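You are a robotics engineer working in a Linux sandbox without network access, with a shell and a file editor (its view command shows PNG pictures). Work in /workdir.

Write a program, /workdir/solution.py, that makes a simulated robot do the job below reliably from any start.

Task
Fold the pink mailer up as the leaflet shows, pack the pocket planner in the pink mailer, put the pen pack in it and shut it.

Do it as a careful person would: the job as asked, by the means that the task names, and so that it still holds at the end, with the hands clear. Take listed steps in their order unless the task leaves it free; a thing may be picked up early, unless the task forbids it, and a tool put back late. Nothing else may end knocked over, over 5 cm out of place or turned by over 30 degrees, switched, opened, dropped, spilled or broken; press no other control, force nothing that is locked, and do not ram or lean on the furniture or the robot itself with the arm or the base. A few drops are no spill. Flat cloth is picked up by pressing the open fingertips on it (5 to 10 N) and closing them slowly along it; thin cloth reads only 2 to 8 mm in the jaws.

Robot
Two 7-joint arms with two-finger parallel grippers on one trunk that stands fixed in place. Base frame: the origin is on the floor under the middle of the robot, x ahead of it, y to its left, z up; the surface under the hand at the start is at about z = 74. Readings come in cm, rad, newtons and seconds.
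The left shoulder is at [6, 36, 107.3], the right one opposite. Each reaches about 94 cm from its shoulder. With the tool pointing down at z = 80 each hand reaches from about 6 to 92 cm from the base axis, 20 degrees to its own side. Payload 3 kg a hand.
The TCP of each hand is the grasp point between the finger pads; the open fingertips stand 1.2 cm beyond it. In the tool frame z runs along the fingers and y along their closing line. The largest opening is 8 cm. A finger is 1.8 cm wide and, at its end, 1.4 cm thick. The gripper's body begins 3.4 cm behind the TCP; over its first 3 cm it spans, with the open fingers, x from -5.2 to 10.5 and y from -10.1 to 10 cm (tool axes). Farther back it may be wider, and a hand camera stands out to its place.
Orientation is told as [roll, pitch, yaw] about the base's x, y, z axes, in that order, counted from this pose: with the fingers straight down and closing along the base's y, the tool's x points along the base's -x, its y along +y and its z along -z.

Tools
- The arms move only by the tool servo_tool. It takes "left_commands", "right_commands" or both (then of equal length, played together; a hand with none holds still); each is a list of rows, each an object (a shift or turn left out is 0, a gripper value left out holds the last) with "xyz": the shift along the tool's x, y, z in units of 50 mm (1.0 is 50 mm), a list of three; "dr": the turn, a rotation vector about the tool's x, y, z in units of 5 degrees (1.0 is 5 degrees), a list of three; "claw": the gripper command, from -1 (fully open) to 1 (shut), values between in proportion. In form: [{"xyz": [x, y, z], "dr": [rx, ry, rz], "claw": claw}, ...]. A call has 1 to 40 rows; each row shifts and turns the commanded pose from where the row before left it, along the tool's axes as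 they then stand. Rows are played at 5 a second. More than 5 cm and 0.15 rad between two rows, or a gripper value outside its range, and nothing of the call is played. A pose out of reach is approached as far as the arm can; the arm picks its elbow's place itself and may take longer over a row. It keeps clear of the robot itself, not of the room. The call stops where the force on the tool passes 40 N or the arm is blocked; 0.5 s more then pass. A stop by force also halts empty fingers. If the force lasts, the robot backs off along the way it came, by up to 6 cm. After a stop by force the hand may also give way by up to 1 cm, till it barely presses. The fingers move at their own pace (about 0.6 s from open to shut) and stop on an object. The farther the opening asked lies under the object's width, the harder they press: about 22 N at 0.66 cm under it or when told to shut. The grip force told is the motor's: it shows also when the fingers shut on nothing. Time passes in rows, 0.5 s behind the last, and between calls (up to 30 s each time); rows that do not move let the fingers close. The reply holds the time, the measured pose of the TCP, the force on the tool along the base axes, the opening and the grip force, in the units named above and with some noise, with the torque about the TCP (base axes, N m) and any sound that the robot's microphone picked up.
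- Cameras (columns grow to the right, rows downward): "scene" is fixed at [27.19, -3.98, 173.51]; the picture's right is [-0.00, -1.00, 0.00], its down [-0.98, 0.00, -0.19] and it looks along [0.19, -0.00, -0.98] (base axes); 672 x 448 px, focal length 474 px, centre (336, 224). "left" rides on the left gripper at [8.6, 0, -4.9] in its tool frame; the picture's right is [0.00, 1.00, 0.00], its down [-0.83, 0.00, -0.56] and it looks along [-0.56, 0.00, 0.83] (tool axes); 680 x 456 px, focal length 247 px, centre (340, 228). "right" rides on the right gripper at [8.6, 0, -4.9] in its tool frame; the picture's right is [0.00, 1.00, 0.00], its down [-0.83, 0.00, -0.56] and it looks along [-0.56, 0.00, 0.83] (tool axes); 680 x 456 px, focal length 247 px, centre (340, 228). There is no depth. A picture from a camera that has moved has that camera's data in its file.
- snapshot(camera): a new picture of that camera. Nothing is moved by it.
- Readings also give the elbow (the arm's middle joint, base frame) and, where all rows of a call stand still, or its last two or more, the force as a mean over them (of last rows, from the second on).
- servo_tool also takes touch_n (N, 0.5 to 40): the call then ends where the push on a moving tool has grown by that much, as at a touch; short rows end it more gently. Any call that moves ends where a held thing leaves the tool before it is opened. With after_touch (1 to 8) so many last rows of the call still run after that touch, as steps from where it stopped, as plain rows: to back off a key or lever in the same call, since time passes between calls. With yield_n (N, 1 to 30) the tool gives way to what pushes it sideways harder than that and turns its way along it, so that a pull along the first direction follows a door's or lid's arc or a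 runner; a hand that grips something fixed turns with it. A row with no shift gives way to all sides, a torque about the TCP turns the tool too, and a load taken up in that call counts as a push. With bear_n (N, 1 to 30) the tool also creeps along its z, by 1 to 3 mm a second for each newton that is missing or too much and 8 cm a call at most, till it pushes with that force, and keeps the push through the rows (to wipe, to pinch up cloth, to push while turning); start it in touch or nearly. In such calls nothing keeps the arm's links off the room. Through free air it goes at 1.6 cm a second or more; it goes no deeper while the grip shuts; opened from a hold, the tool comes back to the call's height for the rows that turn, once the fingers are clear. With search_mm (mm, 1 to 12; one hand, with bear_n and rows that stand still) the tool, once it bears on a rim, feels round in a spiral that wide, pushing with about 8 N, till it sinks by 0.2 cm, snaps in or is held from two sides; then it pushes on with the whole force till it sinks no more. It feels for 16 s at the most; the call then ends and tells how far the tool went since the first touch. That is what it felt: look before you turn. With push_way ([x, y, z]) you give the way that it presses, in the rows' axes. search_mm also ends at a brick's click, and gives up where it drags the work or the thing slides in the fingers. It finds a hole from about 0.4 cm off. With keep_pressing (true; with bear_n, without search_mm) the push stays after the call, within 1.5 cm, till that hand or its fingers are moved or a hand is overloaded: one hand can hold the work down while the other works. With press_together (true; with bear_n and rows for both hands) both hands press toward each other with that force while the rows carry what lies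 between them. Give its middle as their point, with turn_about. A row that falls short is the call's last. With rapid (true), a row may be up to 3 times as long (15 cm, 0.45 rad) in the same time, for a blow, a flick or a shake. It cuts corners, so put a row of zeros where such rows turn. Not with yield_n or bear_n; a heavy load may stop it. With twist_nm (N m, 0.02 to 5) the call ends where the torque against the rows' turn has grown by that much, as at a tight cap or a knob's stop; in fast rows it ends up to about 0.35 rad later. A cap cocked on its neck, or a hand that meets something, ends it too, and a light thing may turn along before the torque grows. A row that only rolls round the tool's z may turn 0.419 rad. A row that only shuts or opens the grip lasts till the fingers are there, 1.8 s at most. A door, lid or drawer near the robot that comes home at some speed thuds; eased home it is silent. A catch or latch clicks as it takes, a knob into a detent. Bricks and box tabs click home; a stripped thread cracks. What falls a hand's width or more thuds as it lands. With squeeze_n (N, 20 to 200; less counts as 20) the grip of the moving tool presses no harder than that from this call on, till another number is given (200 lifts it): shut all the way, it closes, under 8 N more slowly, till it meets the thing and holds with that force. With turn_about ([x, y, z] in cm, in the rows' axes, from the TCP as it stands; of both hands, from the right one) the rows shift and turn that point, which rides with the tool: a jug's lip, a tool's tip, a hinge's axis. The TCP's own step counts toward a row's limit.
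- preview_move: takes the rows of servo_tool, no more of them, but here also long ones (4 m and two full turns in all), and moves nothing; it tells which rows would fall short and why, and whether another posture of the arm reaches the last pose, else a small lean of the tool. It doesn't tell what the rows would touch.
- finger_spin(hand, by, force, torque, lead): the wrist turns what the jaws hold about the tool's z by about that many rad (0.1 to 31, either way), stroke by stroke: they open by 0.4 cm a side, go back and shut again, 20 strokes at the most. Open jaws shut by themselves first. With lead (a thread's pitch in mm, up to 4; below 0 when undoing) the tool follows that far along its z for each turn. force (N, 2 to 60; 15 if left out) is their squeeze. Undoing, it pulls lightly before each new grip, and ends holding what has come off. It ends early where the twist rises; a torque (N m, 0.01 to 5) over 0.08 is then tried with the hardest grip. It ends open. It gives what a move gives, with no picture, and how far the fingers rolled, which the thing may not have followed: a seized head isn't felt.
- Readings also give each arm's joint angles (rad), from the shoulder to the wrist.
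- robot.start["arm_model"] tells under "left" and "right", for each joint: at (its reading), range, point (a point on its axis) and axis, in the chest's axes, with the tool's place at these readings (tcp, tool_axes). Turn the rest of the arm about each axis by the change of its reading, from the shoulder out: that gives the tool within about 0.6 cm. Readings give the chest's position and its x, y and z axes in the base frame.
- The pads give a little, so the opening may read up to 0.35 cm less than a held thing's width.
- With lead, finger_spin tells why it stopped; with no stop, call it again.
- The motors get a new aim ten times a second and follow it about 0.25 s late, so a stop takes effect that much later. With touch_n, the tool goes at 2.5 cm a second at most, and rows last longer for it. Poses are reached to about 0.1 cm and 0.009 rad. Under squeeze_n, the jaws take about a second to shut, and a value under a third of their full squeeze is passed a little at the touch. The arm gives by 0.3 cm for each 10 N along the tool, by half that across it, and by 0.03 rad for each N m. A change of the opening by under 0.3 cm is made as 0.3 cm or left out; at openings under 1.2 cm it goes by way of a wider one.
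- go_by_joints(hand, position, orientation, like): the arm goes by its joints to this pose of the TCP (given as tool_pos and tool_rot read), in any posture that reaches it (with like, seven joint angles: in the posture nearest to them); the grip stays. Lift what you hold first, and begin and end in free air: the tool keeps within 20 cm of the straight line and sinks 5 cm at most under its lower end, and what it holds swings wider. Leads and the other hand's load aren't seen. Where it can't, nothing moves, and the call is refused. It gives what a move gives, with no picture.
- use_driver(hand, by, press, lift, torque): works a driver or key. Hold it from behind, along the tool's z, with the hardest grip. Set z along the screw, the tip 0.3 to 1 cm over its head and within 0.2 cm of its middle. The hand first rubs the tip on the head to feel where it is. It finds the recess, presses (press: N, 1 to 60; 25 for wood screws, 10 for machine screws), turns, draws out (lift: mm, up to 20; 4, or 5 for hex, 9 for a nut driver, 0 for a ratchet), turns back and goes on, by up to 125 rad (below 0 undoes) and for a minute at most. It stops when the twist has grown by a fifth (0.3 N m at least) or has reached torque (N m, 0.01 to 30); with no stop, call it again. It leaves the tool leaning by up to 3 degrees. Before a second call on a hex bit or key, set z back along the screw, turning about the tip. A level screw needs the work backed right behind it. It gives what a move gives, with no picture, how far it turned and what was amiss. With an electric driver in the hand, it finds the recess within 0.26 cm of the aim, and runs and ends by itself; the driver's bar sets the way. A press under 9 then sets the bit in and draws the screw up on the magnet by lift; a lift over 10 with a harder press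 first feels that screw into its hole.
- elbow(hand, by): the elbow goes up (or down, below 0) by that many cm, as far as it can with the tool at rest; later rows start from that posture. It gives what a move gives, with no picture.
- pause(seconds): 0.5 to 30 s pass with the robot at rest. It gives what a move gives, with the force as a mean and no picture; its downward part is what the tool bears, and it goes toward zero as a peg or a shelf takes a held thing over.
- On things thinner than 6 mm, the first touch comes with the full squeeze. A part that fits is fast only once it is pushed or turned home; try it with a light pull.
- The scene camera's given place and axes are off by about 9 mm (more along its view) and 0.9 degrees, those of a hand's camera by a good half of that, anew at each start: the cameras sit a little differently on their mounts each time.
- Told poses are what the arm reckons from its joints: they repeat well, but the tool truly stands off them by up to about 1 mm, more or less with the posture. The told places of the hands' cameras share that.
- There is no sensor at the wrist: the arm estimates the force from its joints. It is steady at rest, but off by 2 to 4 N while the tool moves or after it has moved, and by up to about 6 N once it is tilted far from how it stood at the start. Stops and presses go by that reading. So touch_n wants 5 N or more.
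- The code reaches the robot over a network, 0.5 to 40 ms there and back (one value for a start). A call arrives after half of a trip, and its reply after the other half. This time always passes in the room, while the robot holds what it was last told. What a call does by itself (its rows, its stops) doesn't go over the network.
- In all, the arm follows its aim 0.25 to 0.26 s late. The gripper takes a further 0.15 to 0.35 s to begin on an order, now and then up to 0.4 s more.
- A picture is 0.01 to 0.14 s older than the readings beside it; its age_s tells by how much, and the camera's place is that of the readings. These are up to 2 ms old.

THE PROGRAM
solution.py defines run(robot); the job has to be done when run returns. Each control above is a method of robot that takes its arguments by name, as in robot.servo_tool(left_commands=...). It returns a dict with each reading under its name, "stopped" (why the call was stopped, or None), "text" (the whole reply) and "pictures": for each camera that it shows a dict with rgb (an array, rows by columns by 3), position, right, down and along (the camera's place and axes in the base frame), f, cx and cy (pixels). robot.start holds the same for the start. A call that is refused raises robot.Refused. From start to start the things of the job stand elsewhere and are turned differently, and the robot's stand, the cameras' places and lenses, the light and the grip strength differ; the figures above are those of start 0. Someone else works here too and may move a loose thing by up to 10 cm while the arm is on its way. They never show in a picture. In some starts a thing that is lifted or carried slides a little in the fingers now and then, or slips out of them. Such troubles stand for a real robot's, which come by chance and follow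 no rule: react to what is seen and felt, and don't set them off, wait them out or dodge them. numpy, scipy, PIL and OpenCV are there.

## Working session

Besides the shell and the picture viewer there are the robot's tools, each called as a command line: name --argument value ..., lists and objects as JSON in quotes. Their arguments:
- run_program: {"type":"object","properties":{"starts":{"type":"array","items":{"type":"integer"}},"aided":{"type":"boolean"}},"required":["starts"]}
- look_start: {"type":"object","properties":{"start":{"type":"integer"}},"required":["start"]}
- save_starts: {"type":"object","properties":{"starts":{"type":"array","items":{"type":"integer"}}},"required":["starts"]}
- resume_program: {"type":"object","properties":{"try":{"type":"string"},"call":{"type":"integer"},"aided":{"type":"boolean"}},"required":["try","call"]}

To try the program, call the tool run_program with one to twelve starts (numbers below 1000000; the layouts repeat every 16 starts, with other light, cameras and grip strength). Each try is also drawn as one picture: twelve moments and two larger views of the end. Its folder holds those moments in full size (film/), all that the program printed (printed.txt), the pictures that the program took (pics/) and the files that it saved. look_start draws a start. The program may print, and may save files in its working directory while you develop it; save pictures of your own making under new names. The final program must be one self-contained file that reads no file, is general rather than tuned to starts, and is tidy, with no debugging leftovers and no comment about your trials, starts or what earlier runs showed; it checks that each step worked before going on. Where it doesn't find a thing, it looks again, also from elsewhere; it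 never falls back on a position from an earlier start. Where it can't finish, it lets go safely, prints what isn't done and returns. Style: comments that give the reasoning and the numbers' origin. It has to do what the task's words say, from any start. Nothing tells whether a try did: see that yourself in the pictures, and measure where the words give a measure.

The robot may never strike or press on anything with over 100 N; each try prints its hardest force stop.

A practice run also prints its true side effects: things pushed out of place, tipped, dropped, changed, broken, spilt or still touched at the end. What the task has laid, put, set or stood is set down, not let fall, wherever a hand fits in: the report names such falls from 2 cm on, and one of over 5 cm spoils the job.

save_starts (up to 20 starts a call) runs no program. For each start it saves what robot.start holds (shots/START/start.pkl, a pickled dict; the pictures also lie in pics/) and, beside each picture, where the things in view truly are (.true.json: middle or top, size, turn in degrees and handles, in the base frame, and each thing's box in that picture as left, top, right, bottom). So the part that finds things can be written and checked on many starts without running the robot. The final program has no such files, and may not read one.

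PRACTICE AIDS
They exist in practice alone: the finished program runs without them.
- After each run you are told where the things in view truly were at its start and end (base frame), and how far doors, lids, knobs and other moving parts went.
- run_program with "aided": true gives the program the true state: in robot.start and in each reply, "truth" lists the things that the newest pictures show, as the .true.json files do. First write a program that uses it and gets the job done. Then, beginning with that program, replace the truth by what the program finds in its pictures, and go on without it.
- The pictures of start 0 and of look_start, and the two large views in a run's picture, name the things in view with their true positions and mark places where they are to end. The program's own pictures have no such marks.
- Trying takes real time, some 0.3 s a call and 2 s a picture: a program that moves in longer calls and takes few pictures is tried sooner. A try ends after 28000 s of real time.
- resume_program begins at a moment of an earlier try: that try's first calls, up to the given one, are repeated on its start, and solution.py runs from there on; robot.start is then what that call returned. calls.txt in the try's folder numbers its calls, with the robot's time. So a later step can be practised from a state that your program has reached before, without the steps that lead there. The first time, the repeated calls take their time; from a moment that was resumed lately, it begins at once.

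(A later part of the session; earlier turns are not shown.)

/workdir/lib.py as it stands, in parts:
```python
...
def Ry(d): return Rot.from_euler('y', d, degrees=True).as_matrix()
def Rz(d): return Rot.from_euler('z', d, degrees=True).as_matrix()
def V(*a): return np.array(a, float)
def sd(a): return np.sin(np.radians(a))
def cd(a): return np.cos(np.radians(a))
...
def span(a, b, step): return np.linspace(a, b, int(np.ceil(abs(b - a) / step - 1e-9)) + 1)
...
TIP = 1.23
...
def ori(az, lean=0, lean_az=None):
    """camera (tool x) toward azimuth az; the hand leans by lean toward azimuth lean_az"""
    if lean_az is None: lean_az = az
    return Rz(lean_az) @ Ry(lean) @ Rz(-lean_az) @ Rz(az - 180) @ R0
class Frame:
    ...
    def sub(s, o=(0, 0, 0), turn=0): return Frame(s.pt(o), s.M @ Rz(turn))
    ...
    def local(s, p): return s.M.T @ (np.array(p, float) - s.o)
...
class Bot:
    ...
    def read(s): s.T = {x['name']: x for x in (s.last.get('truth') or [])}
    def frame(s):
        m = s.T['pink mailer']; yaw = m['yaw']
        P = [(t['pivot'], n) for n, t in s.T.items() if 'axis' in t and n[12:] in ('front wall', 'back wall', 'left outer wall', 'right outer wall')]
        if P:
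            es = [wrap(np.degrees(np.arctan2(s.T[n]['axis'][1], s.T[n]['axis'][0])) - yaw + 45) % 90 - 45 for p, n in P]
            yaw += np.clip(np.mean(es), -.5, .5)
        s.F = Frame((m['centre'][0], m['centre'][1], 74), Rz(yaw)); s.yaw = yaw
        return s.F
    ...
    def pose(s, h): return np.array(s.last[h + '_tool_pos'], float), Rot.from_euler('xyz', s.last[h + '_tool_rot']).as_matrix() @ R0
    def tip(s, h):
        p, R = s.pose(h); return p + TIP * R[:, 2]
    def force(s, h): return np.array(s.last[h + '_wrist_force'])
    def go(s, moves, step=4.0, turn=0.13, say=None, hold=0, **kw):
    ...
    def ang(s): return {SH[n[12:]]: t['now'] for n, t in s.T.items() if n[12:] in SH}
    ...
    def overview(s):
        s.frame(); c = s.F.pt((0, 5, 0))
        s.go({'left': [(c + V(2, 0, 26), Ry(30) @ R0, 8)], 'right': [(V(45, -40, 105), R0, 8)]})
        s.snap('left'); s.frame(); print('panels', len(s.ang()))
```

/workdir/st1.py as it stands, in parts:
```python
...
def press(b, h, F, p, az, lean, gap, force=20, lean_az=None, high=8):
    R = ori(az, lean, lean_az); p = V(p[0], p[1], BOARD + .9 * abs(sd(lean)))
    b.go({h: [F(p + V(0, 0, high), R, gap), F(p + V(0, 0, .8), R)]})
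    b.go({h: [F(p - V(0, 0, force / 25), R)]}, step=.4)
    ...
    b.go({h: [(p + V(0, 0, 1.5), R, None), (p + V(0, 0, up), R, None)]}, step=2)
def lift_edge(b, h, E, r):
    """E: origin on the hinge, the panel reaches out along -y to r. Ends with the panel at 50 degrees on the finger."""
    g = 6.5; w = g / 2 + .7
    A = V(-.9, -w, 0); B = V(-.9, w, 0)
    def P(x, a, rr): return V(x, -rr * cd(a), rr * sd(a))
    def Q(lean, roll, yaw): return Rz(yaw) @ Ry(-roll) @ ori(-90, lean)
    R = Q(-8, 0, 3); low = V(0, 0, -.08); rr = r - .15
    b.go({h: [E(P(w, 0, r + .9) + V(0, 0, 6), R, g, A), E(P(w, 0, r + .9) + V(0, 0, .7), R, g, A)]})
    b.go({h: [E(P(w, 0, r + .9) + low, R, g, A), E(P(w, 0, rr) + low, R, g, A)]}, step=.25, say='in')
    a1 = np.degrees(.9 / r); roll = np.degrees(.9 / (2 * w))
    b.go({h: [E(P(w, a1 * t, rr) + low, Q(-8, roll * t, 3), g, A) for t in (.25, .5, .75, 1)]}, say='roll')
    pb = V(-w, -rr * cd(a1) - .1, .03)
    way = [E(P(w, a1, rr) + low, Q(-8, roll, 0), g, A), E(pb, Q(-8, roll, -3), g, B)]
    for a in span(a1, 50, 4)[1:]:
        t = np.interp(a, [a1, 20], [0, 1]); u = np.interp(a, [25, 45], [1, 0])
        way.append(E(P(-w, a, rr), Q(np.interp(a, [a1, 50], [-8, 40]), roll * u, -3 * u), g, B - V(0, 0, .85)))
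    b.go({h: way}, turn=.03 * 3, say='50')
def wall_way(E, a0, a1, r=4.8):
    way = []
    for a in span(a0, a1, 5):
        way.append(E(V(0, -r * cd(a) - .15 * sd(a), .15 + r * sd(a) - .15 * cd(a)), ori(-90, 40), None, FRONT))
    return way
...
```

```bash
cd /workdir && for i in 008 009 010 011; do echo == $i; sed -n '/^def run/,$p' runs/${i}_start1/solution.py | head -40; cut -c1-170 runs/${i}_start1/printed.txt | head -34; done | head -c 15000
```

```text
== 008
def run(robot):
    b = Bot(robot); b.overview()
    L = ori(90, 25, 90); R = ori(-90)
    b.go(left=[((0, 3, 10), L, 6)], right=[((3, -14, 15), R, 0)])
    b.go(left=[((0, 3, 1.5), L, 6)], right=[((3, -12.6, 2), R, 0)])
    b.go(left=[((0, 3, 0.1), L)], right=[((3, -12.6, .4), R)], step=.5)
    b.go(right=[((3, -12.6, -.1), R)], step=.1, say='down')
    r = 5.4
    b.go(right=[((3, -6.3 - r, -.1), R)], step=.2, say='in')
    def arc(a, r=r): return ((3, -5.4 - .9 - r * cd(a), -.1 + r * sd(a)), R)
    for a in (2, 5, 10, 15, 20, 30):
        b.go(right=[arc(a)], step=.3, hold=0, say='lift %d' % a)
    b.go(right=[((3, -13, 2.6), R)], hold=2, say='free')
    b.go(right=[((3, -13, 2.6), R)], hold=10, say='free')
panels 11
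down #6 L[0.05 2.98 0.72] F[-3.1  1.  13.6] g6.0 R[  2.98 -12.59   0.02] F[-0.9 -0.6  2.3] g0.0 M[0.  0.  0.1] 6 t0 
in #7 L[0.07 3.01 0.71] F[-1.6  2.2 13.4] g6.0 R[  3.04 -12.12   0.04] F[-1.1 -9.   3.5] g0.0 M[0.1 0.1 0.1] 6 t0 
lift 2 #8 L[0.07 3.02 0.71] F[-1.8  2.6 14. ] g6.0 R[  3.05 -12.11   0.05] F[-0.1 -8.6 -0.2] g0.0 M[0.1 0.1 0.1] 7 t0 
lift 5 #9 L[0.08 3.03 0.71] F[-1.9  2.7 13.5] g6.0 R[  3.07 -12.08   0.28] F[ 0.8 -8.1 -0.9] g0.0 M[0.1 0.1 0.1] 7 t0 F=2
lift 10 #10 L[0.1  3.06 0.71] F[-1.9  1.7 13.9] g6.0 R[  2.98 -11.61   0.9 ] F[ 0.2 -0.1  0.5] g0.0 M[0.1 0.1 0.1] 7 t0 F=1
lift 15 #11 L[0.11 3.06 0.71] F[-1.9  1.7 13.7] g6.0 R[  3.01 -11.57   1.32] F[-0.3  0.   0.2] g0.0 M[0.1 0.1 0.1] 7 t0 F=1
lift 20 #12 L[0.11 3.05 0.71] F[-1.7  1.7 13.8] g6.0 R[  2.96 -11.4    1.82] F[0.5 0.6 0.9] g0.0 M[0.1 0.1 0.1] 7 t0 F=1
lift 30 #13 L[0.11 3.05 0.71] F[-1.8  1.7 14. ] g6.0 R[  3.01 -10.98   2.67] F[-0.5  0.1  0. ] g0.0 M[0.1 0.1 0.1] 7 t0 F=1
free #14 L[0.11 3.05 0.71] F[-1.7  1.1 13.8] g6.0 R[  2.93 -12.96   2.67] F[-0.2 -0.2  0.6] g0.0 M[0.1 0.1 0.1] 7 t0 F=1
free #15 L[0.11 3.05 0.71] F[-1.7  1.3 13.8] g6.0 R[  2.93 -12.95   2.66] F[-0.2 -0.2  0.5] g0.0 M[0.1 0.1 0.1] 7 t0 F=1
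== 009
def run(robot):
    b = Bot(robot); b.overview()
    L = ori(90, 25, 90)
    b.go(left=[((0, 4, 10), L, 6)], right=[((3, -14, 15), ori(-90), 0)])
    b.go(left=[((0, 4, 1.5), L, 6)])
    b.go(left=[((0, 4, -0.2), L)], step=.5)
    def trial(name, R, gap, off, r, z0=0.0, x=3):
        # off: from the contact corner to the tip centre
        print(name)
        def arc(a, rr=r): return (V(x, -5.4 - rr * cd(a), z0 + rr * sd(a)) + off, R, gap)
        b.go(right=[(arc(0, 6.4)[0] + V(0, 0, 3), R, gap)], hold=3)
        b.go(right=[(arc(0, 6.4)[0] + V(0, 0, .5), R, gap), arc(0, 6.4)], step=.4)
        b.go(right=[arc(0)], step=.2, say='in')
        for a in (2, 4, 6, 9, 12, 16):
            b.go(right=[arc(a)], step=.3, say='lift %d' % a)
            if a > 5 and b.ang()['F'] < a / 2 - 1: break
        b.go(right=[arc(12, 6.6)], hold=2, say='free')
    trial('side, lean out 3', ori(-90, 3, -90), 0, V(0, -.9, .05), 5.4, -.1)
    trial('side, lean in 10', ori(-90, 10, 90), 0, V(0, -.9, .16), 5.4, -.1)
    b.go(left=[((0, 4, 3), L, 6), ((0, 8, 3), L, 6), ((0, 8, 1.5), L, 6)])
    b.go(left=[((0, 8, -0.2), L)], step=.5)
    trial('outer', ori(180), 0, V(0, -1.4, 0), 5.4, -.1)
    trial('pad', ori(180, 2.5, -90), 8, V(0, 4, .23), 5.4, -.1)
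panels 11
side, lean out 3
in #8 L[0.04 4.02 0.69] F[-5.4  0.7 22. ] g6.0 R[  3.03 -12.14   0.07] F[-1.  -9.2  4.6] g0.0 M[0.1 0.1 0.1] 6 t0 
lift 2 #9 L[0.04 4.02 0.69] F[-5.4  0.9 21.8] g6.0 R[  3.03 -12.15   0.09] F[ 0.4 -8.3  0.6] g0.0 M[0.1 0.1 0.2] 6 t0 
lift 4 #10 L[0.05 4.02 0.69] F[-5.3  0.9 21.8] g6.0 R[  3.06 -12.14   0.3 ] F[ 1.4 -8.4  0.7] g0.0 M[0.1 0.1 0.2] 6 t0 F=2
lift 6 #11 L[0.05 4.04 0.69] F[-5.4  0.4 21.9] g6.0 R[  2.97 -11.69   0.57] F[-0.3  0.4  0. ] g0.0 M[0.1 0.1 0.1] 6 t0 F=1
free #12 L[0.06 4.03 0.69] F[-5.2  0.7 21.8] g6.0 R[  2.97 -12.79   1.43] F[-0.4  0.9 -0.6] g0.0 M[0.1 0.1 0.1] 6 t0 F=1
side, lean in 10
in #15 L[0.06 4.04 0.68] F[-4.5  1.2 21.5] g6.0 R[  3.   -12.16   0.2 ] F[ -2.  -10.    3.9] g0.0 M[0.1 0.1 0.2] 6 t0 F=1
lift 2 #16 L[0.06 4.04 0.68] F[-4.7  1.1 21.7] g6.0 R[  3.   -12.15   0.22] F[-0.5 -9.  -0.3] g0.0 M[0.1 0.1 0.2] 6 t0 F=1
lift 4 #17 L[0.06 4.05 0.68] F[-4.9  1.3 22.1] g6.0 R[  3.   -12.14   0.38] F[ 0.2 -8.6 -0.9] g0.0 M[0.1 0.1 0.2] 6 t0 F=3
lift 6 #18 L[0.06 4.06 0.68] F[-4.8  1.4 21.9] g6.0 R[  3.03 -12.12   0.53] F[ 0.1 -8.5 -1.4] g0.0 M[0.1 0.1 0.2] 6 t0 F=4
lift 9 #19 L[0.06 4.06 0.68] F[-4.8  1.5 21.8] g6.0 R[  3.03 -12.09   0.8 ] F[ 0.1 -8.6 -1.3] g0.0 M[0.1 0.1 0.2] 6 t1 F=5 B=1
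lift 12 #20 L[0.07 4.07 0.69] F[-4.8  1.4 21.9] g6.0 R[  3.02 -12.06   1.13] F[-0.1 -7.5 -1.4] g0.0 M[0.1 0.1 0.3] 6 t2 F=5 B=2
lift 16 #21 L[0.1  4.1  0.71] F[-4.6  2.2 22.2] g6.0 R[  3.07 -12.01   1.47] F[  0.1 -10.1  -0.7] g0.0 M[0.1 0.1 0.4] 7 t3 F=6 B=3
STOP stopped in row 2 (left hand): the force on the tool passed its limit at 40 N (the readings are from after the stop); the commanded pose is now the measured one
NOTE ['stops so far: 1, the hardest at 40 N', 'stopped in row 2 (left hand): the force on the tool passed its limit at 40 N (the readings are from after the stop); the co
free #22 L[0.12 4.12 0.73] F[0.7 0.6 2.9] g6.0 R[  3.01 -12.06   1.5 ] F[-1.5  0.7 -0.3] g0.0 M[0.1 0.1 0.1] 7 t0 
NOTE ['stops so far: 1, the hardest at 40 N']
NOTE ['stops so far: 1, the hardest at 40 N']
outer
NOTE ['stops so far: 1, the hardest at 40 N']
NOTE ['stops so far: 1, the hardest at 40 N']
NOTE ['stops so far: 1, the hardest at 40 N']
in #27 L[0.11 8.16 0.72] F[1.2 1.6 1.7] g6.0 R[  3.09 -12.39   0.03] F[-2.6 -8.   6.2] g0.0 M[0.1 0.2 0.1] 7 t0 
NOTE ['stops so far: 1, the hardest at 40 N']
lift 2 #28 L[0.12 8.16 0.72] F[1.6 1.1 1.6] g6.0 R[  2.95 -12.19   0.06] F[-1.1 -2.1  1.5] g0.0 M[0.  0.4 0.2] 6 t0 
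NOTE ['stops so far: 1, the hardest at 40 N']
lift 4 #29 L[0.13 8.16 0.72] F[2.  1.1 1.8] g6.0 R[  3.04 -12.13   0.26] F[ 0.  -0.9  0. ] g0.0 M[0.1 0.5 0.2] 7 t1 B=1
NOTE ['stops so far: 1, the hardest at 40 N']
lift 6 #30 L[0.13 8.15 0.72] F[1.7 1.1 2.2] g6.0 R[  2.99 -12.15   0.4 ] F[-0.  -0.4 -0.3] g0.0 M[0.1 0.5 0.3] 7 t1 B=1
NOTE ['stops so far: 1, the hardest at 40 N']
free #31 L[0.13 8.15 0.72] F[1.7 0.1 2.2] g6.0 R[  3.03 -13.2    1.27] F[-1.   0.5  0.1] g0.0 M[0.1 0.5 0.1] 7 t0 
pad
== 010
def run(robot):
    b = Bot(robot); b.overview()
    L = ori(90, 27, 90)
    b.go(left=[((0, -.5, 10), L, 6)], right=[((3, -14, 15), ori(-90), 0)])
    b.go(left=[((0, -.5, 1.5), L, 6)])
    b.go(left=[((0, -.5, -0.1), L)], step=.5)
    R = ori(-90, 10, 90); off = V(0, -.9, .16); gap = 0; x = 3
    def arc(a, rr=5.45, z0=-.08): return (V(x, -5.4 - rr * cd(a), z0 + rr * sd(a)) + off, R, gap)
    b.go(right=[(arc(0, 6.4)[0] + V(0, 0, 3), R, gap)], hold=3)
    b.go(right=[(arc(0, 6.4)[0] + V(0, 0, .5), R, gap), arc(0, 6.4)], step=.4)
    b.go(right=[arc(0)], step=.2, say='in')
    for a in (4, 8, 14, 20, 30):
        b.go(right=[arc(a)], step=.3, say='lift %d' % a)
    b.go(right=[arc(30, 7.6)], hold=2, say='free')
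    b.go(right=[arc(30, 7.6)], hold=20, say='free')
panels 11
in #8 L[-0.05 -0.56  0.74] F[-3.9  3.8 19.3] g6.0 R[  3.03 -12.21   0.19] F[-0.9 -7.7  4.6] g0.0 M[0.1 0.1 0.1] 6 t0 
lift 4 #9 L[-0.04 -0.55  0.74] F[-4.3  4.1 20.2] g6.0 R[  3.04 -12.17   0.42] F[-0.3 -7.4  0.5] g0.0 M[0.1 0.1 0.1] 6 t0 F=2
lift 8 #10 L[-0.04 -0.55  0.74] F[-3.8  3.9 19.4] g6.0 R[  3.04 -12.13   0.8 ] F[ 1.4 -8.7  0. ] g0.0 M[0.1 0.1 0.1] 6 t0 F=6
lift 14 #11 L[-0.02 -0.53  0.74] F[-3.4  4.2 18.7] g6.0 R[  3.04 -12.03   1.27] F[ 0.2 -7.  -0.1] g0.0 M[0.1 0.1 0.1] 6 t0 F=10
lift 20 #12 L[-0.02 -0.53  0.74] F[-3.6  4.  19.1] g6.0 R[  2.99 -11.48   2.02] F[-1.1  1.3 -0.4] g0.0 M[0.1 0.1 0.1] 6 t0 
lift 30 #13 L[-0.02 -0.53  0.75] F[-3.6  4.4 19.5] g6.0 R[  2.95 -11.04   2.91] F[-0.6  0.4  0.4] g0.0 M[0.1 0.1 0.1] 6 t0 
free #14 L[-0.02 -0.53  0.75] F[-3.5  3.4 19.1] g6.0 R[  2.99 -12.91   3.95] F[-1.1 -0.2 -0.1] g0.0 M[0.1 0.1 0.1] 6 t0 
free #15 L[-0.01 -0.53  0.75] F[-3.2  3.4 19.1] g6.0 R[  3.   -12.91   3.95] F[-1.2 -0.3 -0.2] g0.0 M[0.1 0.1 0.1] 6 t0 
== 011
def run(robot):
    b = Bot(robot); b.overview()
    L = ori(90, 27, 90)
    b.go(left=[((0, -.5, 10), L, 6)], right=[((3, -14, 15), ori(-90), 7)])
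    b.go(left=[((0, -.5, 1.5), L, 6)])
    b.go(left=[((0, -.5, -0.1), L)], step=.5)
    g = 7
    A = V(-.9, -g / 2 - .7, 0); B = V(-.9, g / 2 + .7, 0)   # A at +x
    def P(x, a, r): return V(x, -5.4 - r * cd(a), r * sd(a))
    def Q(lean, roll, yaw): return Rz(yaw) @ Ry(-roll) @ ori(-90, lean, 90)
    R = Q(8, 0, 3); z0 = V(0, 0, -.06)
    b.go(right=[at(P(4.2, 0, 6.6) + V(0, 0, 3), R, A, g)], hold=3)
    b.go(right=[at(P(4.2, 0, 6.6) + V(0, 0, .5), R, A), at(P(4.2, 0, 6.6) + z0, R, A)], step=.4)
    r = 5.6
    b.go(right=[at(P(4.2, 0, r) + z0, R, A)], step=.2, say='in')
    b.go(right=[at(P(4.2, 4, r) + z0, Q(8, 2.2, 3), A), at(P(4.2, 8, r) + z0, Q(8, 4.4, 3), A)], step=.2, say='roll')
    b.go(right=[at(P(4.2, 8, r) + z0, Q(8, 4.4, -1), A)], turn=.02, say='both')
    pb = b.Rm.T @ (b.cmd['right'][0] + b.cmd['right'][1] @ (B + V(0, 0, TIP)) - b.c); print(pb)
    b.go(right=[at(pb, Q(8, 4.4, -5), B)], turn=.02, say='B')
    for a in (14, 20, 30, 40):
        b.go(right=[at(P(-4.2, a, 5.55) - V(0, 0, .7), Q(0, 4.4, -5), B)], step=.3, turn=.04, say='lift %d' % a)
    b.go(right=[at(P(-4.2, 40, 8) - V(0, 0, 2), Q(0, 4.4, -5), B)], step=.3, hold=2, say='free')
    b.go(right=[at(P(-4.2, 40, 8) - V(0, 0, 2), Q(0, 4.4, -5), B)], hold=20, say='free')
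panels 11
in #8 L[-0.06 -0.56  0.74] F[-4.   3.1 19. ] g6.0 R[  0.08 -12.32   0.16] F[-1.7 -4.8  2.2] g7.0 M[0.  0.  0.1] 6 t0 
roll #9 L[-0.05 -0.56  0.75] F[-4.   3.3 18.8] g6.0 R[  0.07 -12.31   0.5 ] F[-0.9 -3.9 -0.4] g7.0 M[0.  0.  0.1] 6 t0 F=6
both #10 L[-0.05 -0.56  0.74] F[-4.1  3.  19.4] g6.0 R[  0.04 -12.2    0.52] F[-0.6 -4.8 -0.1] g7.0 M[ 0.1 -0.   0.1] 6 t0 F=5
[ -4.17 -10.8    0.07]
B #11 L[-0.05 -0.56  0.75] F[-3.8  3.4 19. ] g6.0 R[ -0.01 -12.44   0.52] F[-1.2 -5.7  0.7] g7.0 M[ 0.1 -0.   0.1] 6 t0 F=5
lift 14 #12 L[-0.04 -0.55  0.74] F[-4.2  4.1 19.6] g6.0 R[ -0.06 -12.33   0.94] F[ 0.2 -2.3 -2.5] g7.0 M[0.1 0.1 0.1] 6 t0 F=8
lift 20 #13 L[-0.04 -0.55  0.75] F[-4.1  3.7 19.5] g6.0 R[ -0.04 -12.21   1.53] F[ 1.  -5.  -3.6] g7.0 M[0.1 0.1 0.1] 6 t0 F=14
lift 30 #14 L[-0.04 -0.55  0.74] F[-4.   3.3 19.3] g6.0 R[ -0.09 -11.96   2.29] F[ 0.3 -6.8 -2.4] g7.0 M[0.1 0.1 0.1] 6 t0 F=22
lift 40 #15 L[-0.04 -0.53  0.74] F[-3.6  3.7 19.1] g6.0 R[ -0.08 -11.45   3.19] F[-1.  -7.9 -0.4] g7.0 M[0.1 0.1 0.1] 6 t0 F=32
free #16 L[-0.03 -0.53  0.74] F[-3.5  3.6 19.2] g6.0 R[ -0.01 -12.93   3.56] F[-0.8  0.6 -1.3] g7.0 M[0.1 0.1 0.1] 6 t0 F=11
free #17 L[-0.02 -0.53  0.74] F[-3.4  3.4 19.1] g6.0 R[ -0.01 -12.93   3.56] F[-0.8  0.7 -1.3] g7.0 M[0.1 0.1 0.1] 6 t0 F=11
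```

```bash
cd /workdir && python - <<'E'
s=open('st1.py').read()
a=s.index('def lift_edge'); c=s.index('def wall_way')
s=s[:a]+'''def lift_edge(b, h, E, r, lean=14, bite=.35, top=50, say=None):
    """E: origin on the hinge, the panel reaches out along -y to r. Ends with the panel at 50 degrees on the finger."""
    g = 6.5; w = g / 2 + .7
    A = V(-.9, -w, 0); B = V(-.9, w, 0)
    def P(x, a, rr): return V(x, -rr * cd(a), rr * sd(a))
    def Q(lean, roll, yaw): return Rz(yaw) @ Ry(-roll) @ ori(-90, lean)
    R = Q(-lean, 0, 7); low = V(0, 0, -.08); rr = r - bite
    b.go({h: [E(P(w, 0, r + .9) + V(0, 0, 3), R, g, A), E(P(w, 0, r + .9) + V(0, 0, .7), R, g, A)]})
    b.go({h: [E(P(w, 0, r + .9) + low, R, g, A), E(P(w, 0, rr) + low, R, g, A)]}, step=.25, say=say)
    up = .8; a1 = np.degrees(up / r); roll = np.degrees(up / (2 * w))
    way = [E(P(w, a1 * t, rr) + low, Q(-lean, roll * t, 7), g, A) for t in (.25, .5, .75, 1)]
    way += [E(P(w, a1, rr) + low, Q(-lean, roll, y), g, A) for y in (4, 1)]
    b.go({h: way}, say=say)
    way = []
    for a in span(a1, top, 3):
        u = np.interp(a, [25, 45], [1, 0])
        way.append(E(P(-w, a, rr + np.interp(a, [20, 40], [0, bite - .15])), Q(np.interp(a, [a1, 50], [-lean, 40]), roll * u, np.interp(a, [a1, a1 + 5], [-1, -6]) * u), g, B - V(0, 0, up + .05)))
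    b.go({h: way}, turn=.09, say=say)
'''+s[c:]
open('st1.py','w').write(s)
E
cat > e8.py <<'E'
def run(robot):
    b = Bot(robot); b.overview(); F = b.frame()
    b.go({'left': [F((0, 10, 15), ori(90))], 'right': [F((0, -20, 15), ori(-90))]})
    press(b, 'left', F, (0, 2.5), 90, 22, 6, 25)
    for lean, bite, dy, dyaw in ((14, .35, 0, 0), (14, .35, -.2, 0), (14, .35, .2, 0), (14, .35, 0, 2), (14, .35, 0, -2), (18, .35, 0, 0), (18, .35, -.2, 0), (18, .35, .2, 0), (11, .35, 0, 0), (14, .35, -.3, 0)):
        F = b.frame(); E = F.sub((0, -5.4 + dy, 0), dyaw)
        print(lean, bite, dy, dyaw)
        lift_edge(b, 'right', E, 5.75, lean, bite, 15, say='')
        p, R = b.cmd['right']; b.go({'right': [(p + F.M @ V(0, -2, 0), R, None)]})
E
sed -i 's/^    def say(s, txt=.*/&/' lib.py; cat lib.py st1.py e8.py > solution.py
```

```text
(no output)
```

resume_program --try "016_start1" --call 2 --aided true

```text
start 1: the program ran to its end; ended at 86 s after 55 calls; force stops 0; side effects: order box is still touched; picture: runs/017_start1/film.png
truly, at the start (base frame, cm): pink mailer middle [54.0, 7.7, 74.1], turned 6.0 degrees; pocket planner middle [54.4, -24.8, 75.2], turned -108.0 degrees; pink mailer inside top [54.0, 8.1, 74.3], turned 6.0 degrees; pen pack middle [63.6, -28.1, 75.2], turned -113.0 degrees; pink mailer back wall middle [53.1, 16.1, 74.1], turned to -0.0 degrees (shut 90.0, open 0.0); pink mailer lid middle [52.2, 24.2, 74.1], turned to -0.0 degrees (shut 90.0, open 0.0); pink mailer left back ear middle [42.3, 14.7, 74.1], turned to 0.0 degrees (shut 90.0, open 0.0); pink mailer right back ear middle [63.9, 17.1, 74.1], turned to 0.0 degrees (shut 90.0, open 0.0); pink mailer left lid wing middle [42.4, 23.2, 74.1],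 turned to 0.0 degrees (shut 90.0, open 0.0); pink mailer right lid wing middle [62.0, 25.3, 74.1], turned to 0.0 degrees (shut 90.0, open 0.0); pink mailer left outer wall middle [42.3, 6.4, 74.1], turned to -0.0 degrees (shut 90.0, open 0.0); pink mailer tuck flap middle [51.3, 32.0, 74.1], turned to -0.0 degrees (shut 90.0, open 0.0); pink mailer right outer wall middle [65.8, 9.1, 74.1], turned to -0.0 degrees (shut 90.0, open 0.0); pink mailer left wall top middle [39.0, 6.1, 74.1], turned to 0.0 degrees (shut 90.0, open 0.0); pink mailer front wall middle [54.9, -0.5, 74.1], turned to 0.0 degrees (shut 90.0, open 0.0); pink mailer right wall top middle [69.0, 9.4, 74.1], turned to 0.0 degrees (shut 90.0, open 0.0)
truly, at the end (base frame, cm): pink mailer middle [54.2, 7.9, 74.1], turned 6.0 degrees; pocket planner middle [54.4, -24.8, 75.2], turned -108.0 degrees; pink mailer inside top [54.1, 8.3, 74.3], turned 6.0 degrees; pen pack middle [63.6, -28.1, 75.2], turned -113.0 degrees; pink mailer back wall middle [53.3, 16.2, 74.1], turned to 0.0 degrees (shut 90.0, open 0.0); pink mailer front wall middle [55.1, -0.3, 74.2], turned to 1.3 degrees (shut 90.0, open 0.0); pink mailer left back ear middle [42.5, 14.9, 74.2], turned to 0.0 degrees (shut 90.0, open 0.0); pink mailer right back ear middle [64.1, 17.3, 74.2], turned to 0.0 degrees (shut 90.0, open 0.0); pink mailer left outer wall middle [42.5, 6.6, 74.2], turned to 0.8 degrees (shut 90.0, open 0.0); pink mailer right outer wall middle [65.9, 9.2, 74.2], turned to 0.0 degrees (shut 90.0, open 0.0); pink mailer right front ear middle [65.9, 1.0, 74.2], turned to -0.0 degrees (shut 90.0, open 0.0); pink mailer left front ear middle [44.3, -1.4, 74.2], turned to -0.0 degrees (shut 90.0, open 0.0); pink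 mailer lid middle [52.4, 24.4, 74.2], turned to -0.0 degrees (shut 90.0, open 0.0); pink mailer left wall top middle [39.2, 6.3, 74.2], turned to -0.0 degrees (shut 90.0, open 0.0); pink mailer right wall top middle [69.2, 9.6, 74.2], turned to -0.0 degrees (shut 90.0, open 0.0); pink mailer left lid wing middle [42.6, 23.3, 74.2], turned to -0.0 degrees (shut 90.0, open 0.0)
truly, parts that move: pink mailer back wall turns from 90 (shut) to 0 (open) degrees: -0 at the start, -0 to 0.1 on the way, 0 at the end; pink mailer lid turns from 90 (shut) to 0 (open) degrees: -0 at the start, -0 to -0 on the way, -0 at the end; pink mailer left back ear turns from 90 (shut) to 0 (open) degrees: 0 at the start, 0 to 0 on the way, 0 at the end; pink mailer right back ear turns from 90 (shut) to 0 (open) degrees: 0 at the start, 0 to 0 on the way, 0 at the end; pink mailer left lid wing turns from 90 (shut) to 0 (open) degrees: 0 at the start, 0 to 0 on the way, -0 at the end; pink mailer right lid wing turns from 90 (shut) to 0 (open) degrees: 0 at the start, 0 to 0 on the way, 0 at the end; pink mailer left outer wall turns from 90 (shut) to 0 (open) degrees: -0 at the start, -0 to 0.9 on the way, 0.8 at the end; pink mailer tuck flap turns from 90 (shut) to 0 (open) degrees: -0 at the start, -0 to -0 on the way, -0 at the end
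 M[0.0 0.0 0.1] -0 t0 
 #9 L[0.0 2.6 0.7] F[-5 4 24] R[-0.1 -12.5 0.8] F[-2 -10 -1] M[0.0 0.1 0.1] -0 t0 F=3
14 0.35 -0.2 0
 #12 L[0.0 2.5 0.7] F[-5 4 24] R[0.1 -12.8 0.3] F[-2 -9 7] M[0.1 -0.0 0.1] -0 t0 
 #13 L[0.0 2.5 0.7] F[-5 3 24] R[0.1 -12.2 0.7] F[-2 -9 9] M[0.1 -0.0 0.1] -0 t0 
 #14 L[0.0 2.5 0.7] F[-5 5 25] R[-0.1 -12.6 0.8] F[0 -7 -2] M[0.1 -0.0 0.1] -0 t0 F=3
14 0.35 0.2 0
 #17 L[-0.0 2.5 0.7] F[-4 5 24] R[0.2 -12.6 0.2] F[-3 -14 9] M[0.0 0.0 0.1] -0 t0 
 #18 L[-0.0 2.5 0.7] F[-4 4 24] R[0.1 -12.2 0.7] F[1 -17 9] M[0.0 0.0 0.1] -0 t0 F=7
 #19 L[-0.0 2.6 0.6] F[-5 7 24] R[-0.1 -12.4 0.8] F[-2 -13 -1] M[0.0 0.1 0.1] -0 t0 F=9
14 0.35 0 2
 #22 L[-0.1 2.5 0.6] F[-5 6 24] R[0.5 -12.7 0.3] F[-1 -11 3] M[0.0 0.0 0.1] 0 t0 
 #23 L[-0.0 2.5 0.6] F[-5 6 24] R[0.4 -12.3 0.7] F[-1 -14 10] M[0.0 0.0 0.1] 0 t0 F=6
 #24 L[-0.0 2.5 0.6] F[-3 5 23] R[0.3 -12.5 0.8] F[-0 -8 -1] M[0.0 0.0 0.1] 0 t0 F=2
14 0.35 0 -2
 #27 L[-0.0 2.5 0.6] F[-4 5 24] R[0.0 -12.5 0.3] F[-0 -8 6] M[0.0 0.0 0.1] -0 t0 
 #28 L[-0.0 2.5 0.6] F[-3 5 24] R[-0.1 -12.2 0.7] F[-4 -13 11] M[0.0 0.0 0.1] -0 t0 
 #29 L[0.0 2.5 0.6] F[-4 7 24] R[-0.2 -12.6 0.8] F[-1 -12 0] M[0.0 0.0 0.1] -0 t0 F=2
18 0.35 0 0
 #32 L[-0.0 2.5 0.7] F[-2 5 23] R[0.3 -12.7 0.3] F[-4 -10 7] M[0.0 0.0 0.1] -0 t0 
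 #33 L[-0.0 2.5 0.6] F[-2 5 22] R[0.3 -12.5 0.4] F[1 -13 6] M[0.0 0.0 0.1] -0 t0 F=2
 #34 L[-0.0 2.5 0.6] F[-3 6 24] R[0.1 -12.4 0.6] F[-2 -5 -1] M[0.0 0.0 0.1] -0 t0 F=5
18 0.35 -0.2 0
 #37 L[-0.0 2.5 0.7] F[-1 6 22] R[0.5 -13.2 0.5] F[-10 -18 21] M[0.0 0.0 0.1] -0 t0 
 #38 L[0.0 2.5 0.7] F[-3 5 24] R[0.3 -12.5 0.4] F[1 -8 7] M[0.0 0.0 0.1] -0 t0 
 #39 L[0.0 2.5 0.7] F[-3 5 24] R[0.1 -12.4 0.7] F[-1 -0 -1] M[0.1 -0.0 0.1] -0 t0 
18 0.35 0.2 0
 #42 L[-0.1 2.5 0.7] F[-1 5 22] R[0.5 -12.9 0.5] F[-10 -20 23] M[0.0 0.0 0.1] -0 t0 
 #43 L[-0.1 2.5 0.7] F[-2 5 23] R[0.4 -12.4 0.3] F[-2 -16 8] M[0.0 0.0 0.1] -0 t0 
 #44 L[-0.1 2.5 0.7] F[-2 6 23] R[0.2 -12.4 0.6] F[-1 -8 0] M[0.0 0.0 0.1] -0 t0 F=6
11 0.35 0 0
 #47 L[-0.1 2.5 0.7] F[-1 5 22] R[0.5 -12.9 0.4] F[-5 -18 19] M[0.0 0.0 0.1] -0 t0 
 #48 L[-0.1 2.5 0.7] F[-3 5 23] R[0.4 -12.4 0.2] F[2 -12 5] M[0.0 0.0 0.1] -0 t0 F=2
 #49 L[-0.1 2.5 0.7] F[-2 5 23] R[0.1 -12.4 0.6] F[-2 -5 -2] M[0.0 0.0 0.1] -0 t0 F=6
14 0.35 -0.3 0
 #52 L[-0.1 2.5 0.7] F[-1 5 22] R[0.5 -13.3 0.5] F[-6 -19 20] M[0.0 0.0 0.1] -0 t0 
 #53 L[-0.1 2.5 0.7] F[-2 4 22] R[0.3 -12.5 0.3] F[1 -10 6] M[0.0 0.0 0.1] -0 t0 
 #54 L[-0.1 2.5 0.7] F[-2 5 24] R[0.1 -12.4 0.8] F[-2 0 0] M[0.0 0.0 0.1] -0 t0
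```

```bash
cd /workdir && python - <<'E'
s=open('st1.py').read()
a=s.index('def lift_edge'); c=s.index('def wall_way')
s=s[:a]+'''def lift_edge(b, h, E, r, lean=11, bite=.3, top=50, say=None, z0=.06, up=.75):
    """E: origin on the hinge, the panel reaches out along -y to r. Ends with the panel at 50 degrees on the finger."""
    g = 6.5; w = g / 2 + .7
    A = V(-.9, -w, 0); B = V(-.9, w, 0)
    def P(x, a, rr): return V(x, -rr * cd(a), rr * sd(a))
    def Q(lean, roll, yaw): return Rz(yaw) @ Ry(-roll) @ ori(-90, lean)
    R = Q(-lean, -1, 6); low = V(0, 0, z0); rr = r - bite
    b.go({h: [E(P(w, 0, r + .7) + V(0, 0, 3), R, g, A), E(P(w, 0, r + .7) + V(0, 0, .7), R, g, A)]})
    b.go({h: [E(P(w, 0, r + .7) + low, R, g, A), E(P(w, 0, rr) + low, R, g, A)]}, step=.25, say=say)
    a1 = np.degrees(up / r); roll = np.degrees((up - .15) / (2 * w))
    way = [E(P(w, a1 * t, rr) + low, Q(-lean, -1 + (roll + 1) * t, 6), g, A) for t in (.25, .5, .75, 1)]
    way += [E(P(w, a1, rr) + low, Q(-lean, roll, y), g, A) for y in (3, 0)]
    b.go({h: way}, say=say)
    way = []
    for a in span(a1, top, 3):
        u = np.interp(a, [25, 45], [1, 0])
        way.append(E(P(-w, a, rr + np.interp(a, [20, 40], [0, bite - .15])), Q(np.interp(a, [a1, 50], [-lean, 40]), roll * u, np.interp(a, [a1, a1 + 5], [-1, -6]) * u), g, B - V(0, 0, up - .15 - z0)))
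    b.go({h: way}, turn=.09, say=say)
'''+s[c:]
open('st1.py','w').write(s)
E
cat > e8.py <<'E'
def run(robot):
    b = Bot(robot); b.overview(); F = b.frame()
    b.go({'left': [F((0, 10, 15), ori(90))], 'right': [F((0, -20, 15), ori(-90))]})
    press(b, 'left', F, (0, 2.5), 90, 22, 6, 25)
    b.say = lambda t: print('  y%.2f z%.2f f%.0f,%.0f a%.0f' % (*F.local(b.tip('right'))[1:], *(F.M.T @ b.force('right'))[1:], b.ang()['F']), end='')
    for lean, bite, z0, dy, dyaw in ((11, .3, .06, 0, 0), (11, .3, .06, -.2, 0), (11, .3, .06, .2, 0), (11, .3, .06, 0, 2), (11, .3, .06, 0, -2), (11, .3, .14, 0, 0), (11, .3, 0, 0, 0), (15, .3, .06, 0, 0), (15, .3, .14, 0, 0), (7, .3, .06, 0, 0), (7, .3, .14, 0, 0)):
        F = b.frame(); E = F.sub((0, -5.4 + dy, 0), dyaw)
        print('\n', lean, bite, z0, dy, dyaw, end='')
        lift_edge(b, 'right', E, 5.75, lean, bite, 15, say='', z0=z0)
        p, R = b.cmd['right']; b.go({'right': [(p + F.M @ V(0, -2, 0), R, None)]})
E
cat lib.py st1.py e8.py > solution.py
```

```text
(no output)
```

resume_program --try "016_start1" --call 2

```text
start 1: the program crashed; ended at 2 s after 0 calls; force stops 0; side effects: none; picture: runs/018_start1/film.png
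truly, at the start (base frame, cm): pink mailer middle [54.0, 7.7, 74.1], turned 6.0 degrees; pocket planner middle [54.4, -24.8, 75.2], turned -108.0 degrees; pink mailer inside top [54.0, 8.1, 74.3], turned 6.0 degrees; pen pack middle [63.6, -28.1, 75.2], turned -113.0 degrees; pink mailer back wall middle [53.1, 16.1, 74.1], turned to -0.0 degrees (shut 90.0, open 0.0); pink mailer lid middle [52.2, 24.2, 74.1], turned to -0.0 degrees (shut 90.0, open 0.0); pink mailer left back ear middle [42.3, 14.7, 74.1], turned to 0.0 degrees (shut 90.0, open 0.0); pink mailer right back ear middle [63.9, 17.1, 74.1], turned to 0.0 degrees (shut 90.0, open 0.0); pink mailer left lid wing middle [42.4, 23.2, 74.1], turned to 0.0 degrees (shut 90.0, open 0.0); pink mailer right lid wing middle [62.0, 25.3, 74.1], turned to 0.0 degrees (shut 90.0, open 0.0); pink mailer left outer wall middle [42.3, 6.4, 74.1], turned to -0.0 degrees (shut 90.0, open 0.0); pink mailer tuck flap middle [51.3, 32.0, 74.1], turned to -0.0 degrees (shut 90.0, open 0.0); pink mailer right outer wall middle [65.8, 9.1, 74.1], turned to -0.0 degrees (shut 90.0, open 0.0); pink mailer left wall top middle [39.0, 6.1, 74.1], turned to 0.0 degrees (shut 90.0, open 0.0); pink mailer front wall middle [54.9, -0.5, 74.1], turned to 0.0 degrees (shut 90.0, open 0.0); pink mailer right wall top middle [69.0, 9.4, 74.1], turned to 0.0 degrees (shut 90.0, open 0.0)
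truly, at the end (base frame, cm): pink mailer middle [54.0, 7.7, 74.1], turned 6.0 degrees; pocket planner middle [54.4, -24.8, 75.2], turned -108.0 degrees; pink mailer inside top [54.0, 8.1, 74.3], turned 6.0 degrees; pen pack middle [63.6, -28.1, 75.2], turned -113.0 degrees; pink mailer back wall middle [53.1, 16.1, 74.1], turned to -0.0 degrees (shut 90.0, open 0.0); pink mailer right back ear middle [63.9, 17.1, 74.1], turned to 0.0 degrees (shut 90.0, open 0.0); pink mailer right outer wall middle [65.8, 9.1, 74.1], turned to -0.0 degrees (shut 90.0, open 0.0); pink mailer lid middle [52.2, 24.2, 74.1], turned to -0.0 degrees (shut 90.0, open 0.0); pink mailer left back ear middle [42.3, 14.7, 74.1], turned to 0.0 degrees (shut 90.0, open 0.0); pink mailer front wall middle [54.9, -0.5, 74.1], turned to 0.0 degrees (shut 90.0, open 0.0); pink mailer right wall top middle [69.0, 9.4, 74.1], turned to 0.0 degrees (shut 90.0, open 0.0); pink mailer right lid wing middle [62.0, 25.3, 74.1], turned to 0.0 degrees (shut 90.0, open 0.0); pink mailer left outer wall middle [42.3, 6.4, 74.1], turned to -0.0 degrees (shut 90.0, open 0.0); pink mailer right front ear middle [65.7, 0.8, 74.1], turned to -0.0 degrees (shut 90.0, open 0.0); pink mailer left lid wing middle [42.4, 23.2, 74.1], turned to 0.0 degrees (shut 90.0, open 0.0); pink mailer right inner wall middle [72.2, 9.8, 74.1], turned to 0.0 degrees (shut 90.0, open 0.0)
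truly, parts that move: pink mailer back wall turns from 90 (shut) to 0 (open) degrees: -0 at the start, -0 to -0 on the way, -0 at the end; pink mailer lid turns from 90 (shut) to 0 (open) degrees: -0 at the start, -0 to -0 on the way, -0 at the end; pink mailer left back ear turns from 90 (shut) to 0 (open) degrees: 0 at the start, 0 to 0 on the way, 0 at the end; pink mailer right back ear turns from 90 (shut) to 0 (open) degrees: 0 at the start, 0 to 0 on the way, 0 at the end; pink mailer left lid wing turns from 90 (shut) to 0 (open) degrees: 0 at the start, 0 to 0 on the way, 0 at the end; pink mailer right lid wing turns from 90 (shut) to 0 (open) degrees: 0 at the start, 0 to 0 on the way, 0 at the end; pink mailer left outer wall turns from 90 (shut) to 0 (open) degrees: -0 at the start, -0 to -0 on the way, -0 at the end; pink mailer tuck flap turns from 90 (shut) to 0 (open) degrees: -0 at the start, -0 to -0 on the way, -0 at the end
Traceback (most recent call last):
  File "solution.py", line 166, in run
    b = Bot(robot); b.overview(); F = b.frame()
                    ~~~~~~~~~~^^
  File "solution.py", line 94, in overview
    s.frame(); c = s.F.pt((0, 5, 0))
    ~~~~~~~^^
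  File "solution.py", line 39, in frame
    m = s.T['pink mailer']; yaw = m['yaw']
        ~~~^^^^^^^^^^^^^^^
KeyError: 'pink mailer'
```

resume_program --try "016_start1" --call 2 --aided true

```text
start 1: the program ran to its end; ended at 88 s after 60 calls; force stops 0; side effects: order box is still touched; picture: runs/019_start1/film.png
truly, at the start (base frame, cm): pink mailer middle [54.0, 7.7, 74.1], turned 6.0 degrees; pocket planner middle [54.4, -24.8, 75.2], turned -108.0 degrees; pink mailer inside top [54.0, 8.1, 74.3], turned 6.0 degrees; pen pack middle [63.6, -28.1, 75.2], turned -113.0 degrees; pink mailer back wall middle [53.1, 16.1, 74.1], turned to -0.0 degrees (shut 90.0, open 0.0); pink mailer lid middle [52.2, 24.2, 74.1], turned to -0.0 degrees (shut 90.0, open 0.0); pink mailer left back ear middle [42.3, 14.7, 74.1], turned to 0.0 degrees (shut 90.0, open 0.0); pink mailer right back ear middle [63.9, 17.1, 74.1], turned to 0.0 degrees (shut 90.0, open 0.0); pink mailer left lid wing middle [42.4, 23.2, 74.1], turned to 0.0 degrees (shut 90.0, open 0.0); pink mailer right lid wing middle [62.0, 25.3, 74.1], turned to 0.0 degrees (shut 90.0, open 0.0); pink mailer left outer wall middle [42.3, 6.4, 74.1], turned to -0.0 degrees (shut 90.0, open 0.0); pink mailer tuck flap middle [51.3, 32.0, 74.1], turned to -0.0 degrees (shut 90.0, open 0.0); pink mailer right outer wall middle [65.8, 9.1, 74.1], turned to -0.0 degrees (shut 90.0, open 0.0); pink mailer left wall top middle [39.0, 6.1, 74.1], turned to 0.0 degrees (shut 90.0, open 0.0); pink mailer front wall middle [54.9, -0.5, 74.1], turned to 0.0 degrees (shut 90.0, open 0.0); pink mailer right wall top middle [69.0, 9.4, 74.1], turned to 0.0 degrees (shut 90.0, open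 0.0)
truly, at the end (base frame, cm): pink mailer middle [54.1, 7.9, 74.1], turned 6.0 degrees; pocket planner middle [54.4, -24.8, 75.2], turned -108.0 degrees; pink mailer inside top [54.1, 8.3, 74.3], turned 6.0 degrees; pen pack middle [63.6, -28.1, 75.2], turned -113.0 degrees; pink mailer back wall middle [53.3, 16.3, 74.2], turned to 0.1 degrees (shut 90.0, open 0.0); pink mailer front wall middle [55.0, -0.4, 74.1], turned to -0.0 degrees (shut 90.0, open 0.0); pink mailer left back ear middle [42.5, 15.0, 74.2], turned to 0.0 degrees (shut 90.0, open 0.0); pink mailer right back ear middle [64.1, 17.2, 74.2], turned to 0.0 degrees (shut 90.0, open 0.0); pink mailer left outer wall middle [42.4, 6.7, 74.2], turned to 0.0 degrees (shut 90.0, open 0.0); pink mailer left front ear middle [44.2, -1.3, 74.2], turned to 0.0 degrees (shut 90.0, open 0.0); pink mailer right outer wall middle [65.9, 9.1, 74.2], turned to 0.0 degrees (shut 90.0, open 0.0); pink mailer right front ear middle [65.8, 0.9, 74.2], turned to 0.0 degrees (shut 90.0, open 0.0); pink mailer lid middle [52.5, 24.4, 74.2], turned to -0.0 degrees (shut 90.0, open 0.0); pink mailer left wall top middle [39.1, 6.4, 74.2], turned to -0.0 degrees (shut 90.0, open 0.0); pink mailer right wall top middle [69.1, 9.5, 74.2], turned to -0.0 degrees (shut 90.0, open 0.0); pink mailer left lid wing middle [42.7, 23.4, 74.2], turned to -0.0 degrees (shut 90.0, open 0.0)
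truly, parts that move: pink mailer back wall turns from 90 (shut) to 0 (open) degrees: -0 at the start, -0 to 0.1 on the way, 0.1 at the end; pink mailer lid turns from 90 (shut) to 0 (open) degrees: -0 at the start, -0 to -0 on the way, -0 at the end; pink mailer left back ear turns from 90 (shut) to 0 (open) degrees: 0 at the start, 0 to 0 on the way, 0 at the end; pink mailer right back ear turns from 90 (shut) to 0 (open) degrees: 0 at the start, 0 to 0 on the way, 0 at the end; pink mailer left lid wing turns from 90 (shut) to 0 (open) degrees: 0 at the start, 0 to 0 on the way, -0 at the end; pink mailer right lid wing turns from 90 (shut) to 0 (open) degrees: 0 at the start, 0 to 0 on the way, 0 at the end; pink mailer left outer wall turns from 90 (shut) to 0 (open) degrees: -0 at the start, -0 to -0 on the way, 0 at the end; pink mailer tuck flap turns from 90 (shut) to 0 (open) degrees: -0 at the start, -0 to -0 on the way, -0 at the end
panels 12

 11 0.3 0.06 0 0  y-12.56 z0.27 f-8,4 a0  y-12.22 z0.54 f-9,3 a5  y-12.43 z0.98 f-6,-1 a8
 11 0.3 0.06 -0.2 0  y-12.64 z0.28 f-5,3 a0  y-12.19 z0.56 f-5,2 a1  y-12.56 z0.98 f-7,-1 a6
 11 0.3 0.06 0.2 0  y-12.54 z0.28 f-11,5 a0  y-12.22 z0.53 f-12,2 a6  y-12.38 z0.95 f-9,-2 a12
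 11 0.3 0.06 0 2  y-12.75 z0.29 f-10,4 a0  y-12.31 z0.54 f-10,1 a6  y-12.41 z0.97 f-6,-2 a7
 11 0.3 0.06 0 -2  y-12.51 z0.24 f-6,3 a0  y-12.37 z0.54 f-11,4 a1  y-12.65 z0.93 f-11,-1 a6
 11 0.3 0.14 0 0  y-12.58 z0.29 f-6,1 a0  y-12.26 z0.55 f-8,-0 a7  y-12.46 z1.03 f-7,-2 a13
 11 0.3 0 0 0  y-12.62 z0.27 f-7,4 a0  y-12.28 z0.56 f-9,2 a6  y-12.57 z0.90 f-9,-2 a6
 15 0.3 0.06 0 0  y-12.60 z0.33 f-7,3 a0  y-12.22 z0.61 f-8,1 a1  y-12.57 z1.10 f-7,-1 a7
 15 0.3 0.14 0 0  y-12.59 z0.36 f-6,1 a0  y-12.30 z0.61 f-9,1 a6  y-12.53 z1.14 f-8,-3 a11
 7 0.3 0.06 0 0  y-12.55 z0.20 f-7,4 a0  y-12.23 z0.46 f-10,2 a6  y-12.48 z0.91 f-9,-2 a9
 7 0.3 0.14 0 0  y-12.54 z0.25 f-6,1 a0  y-12.24 z0.48 f-7,-0 a6  y-12.45 z1.01 f-6,-3 a11
```

```bash
cd /workdir && python - <<'E'
s=open('st1.py').read()
a=s.index('def lift_edge'); c=s.index('def wall_way')
s=s[:a]+'''def lift_edge(b, h, E, r, lean=11, bite=.4, top=50, say=None, z0=.11, up=.85):
    """E: origin on the hinge, the panel reaches out along -y to r. Ends with the panel at 50 degrees on the finger."""
    g = 6.5; w = g / 2 + .7
    A = V(-.9, -w, 0); B = V(-.9, w, 0)
    def P(x, a, rr): return V(x, -rr * cd(a), rr * sd(a))
    def Q(lean, roll, yaw): return Rz(yaw) @ Ry(-roll) @ ori(-90, lean)
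    def height(): 
        p, R = b.pose(h); return min(E.local(p + R @ V(-.9, s * w, TIP))[2] for s in (-1, 1))
    R = Q(-lean, -1.5, 6); rr = r - bite; out = P(w, 0, r + .7)
    b.go({h: [E(out + V(0, 0, 3), R, g, A), E(out + V(0, 0, .5), R, g, A)]})
    b.go({h: [E(out + V(0, 0, -.15), R, g, A)]}, step=.25); table = height(); f = b.force(h)[2]
    low = V(0, 0, table + z0)
    b.go({h: [E(out + low, R, g, A)]}); err = height() - low[2]; low[2] -= err
    if say is not None: print(' t%.2f f%.0f e%.2f' % (table, f, err), end='')
    b.go({h: [E(P(w, 0, rr) + low, R, g, A)]}, step=.25, say=say)
    a1 = np.degrees(up / r); roll = np.degrees((up - .15) / (2 * w))
    way = [E(P(w, a1 * t, rr) + low, Q(-lean, -1.5 + (roll + 1.5) * t, 6), g, A) for t in (.25, .5, .75, 1)]
    way += [E(P(w, a1, rr) + low, Q(-lean, roll, y), g, A) for y in (3, 0)]
    b.go({h: way}, say=say)
    way = []
    for a in span(a1, top, 3):
        u = np.interp(a, [25, 45], [1, 0])
        way.append(E(P(-w, a, rr + np.interp(a, [20, 40], [0, bite - .15])), Q(np.interp(a, [a1, 50], [-lean, 40]), roll * u, np.interp(a, [a1, a1 + 5], [-1, -6]) * u), g, B - V(0, 0, up - .15 - low[2])))
    b.go({h: way}, turn=.09, say=say)
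'''+s[c:]
open('st1.py','w').write(s)
E
sed -i 's/in ((11, .3, .06, 0, 0).*/in ((11, .4, .11, 0, 0), (11, .4, .11, -.2, 0), (11, .4, .11, .2, 0), (11, .4, .11, 0, 2), (11, .4, .11, 0, -2), (11, .4, .18, 0, 0), (11, .4, .05, 0, 0), (8, .4, .11, 0, 0), (8, .4, .11, -.2, 0), (8, .4, .11, .2, 0), (14, .4, .11, 0, 0), (11, .4, .11, -.3, 0)):/; s/y%.2f z%.2f f%.0f,%.0f a%.0f. % (\*F.local(b.tip(.right.))\[1:\], /f%.0f,%.0f a%.0f'"'"' % (/' e8.py; cat lib.py st1.py e8.py > solution.py; grep "b.say" e8.py
```

```text
    b.say = lambda t: print('  f%.0f,%.0f a%.0f' % (*(F.M.T @ b.force('right'))[1:], b.ang()['F']), end='')
```

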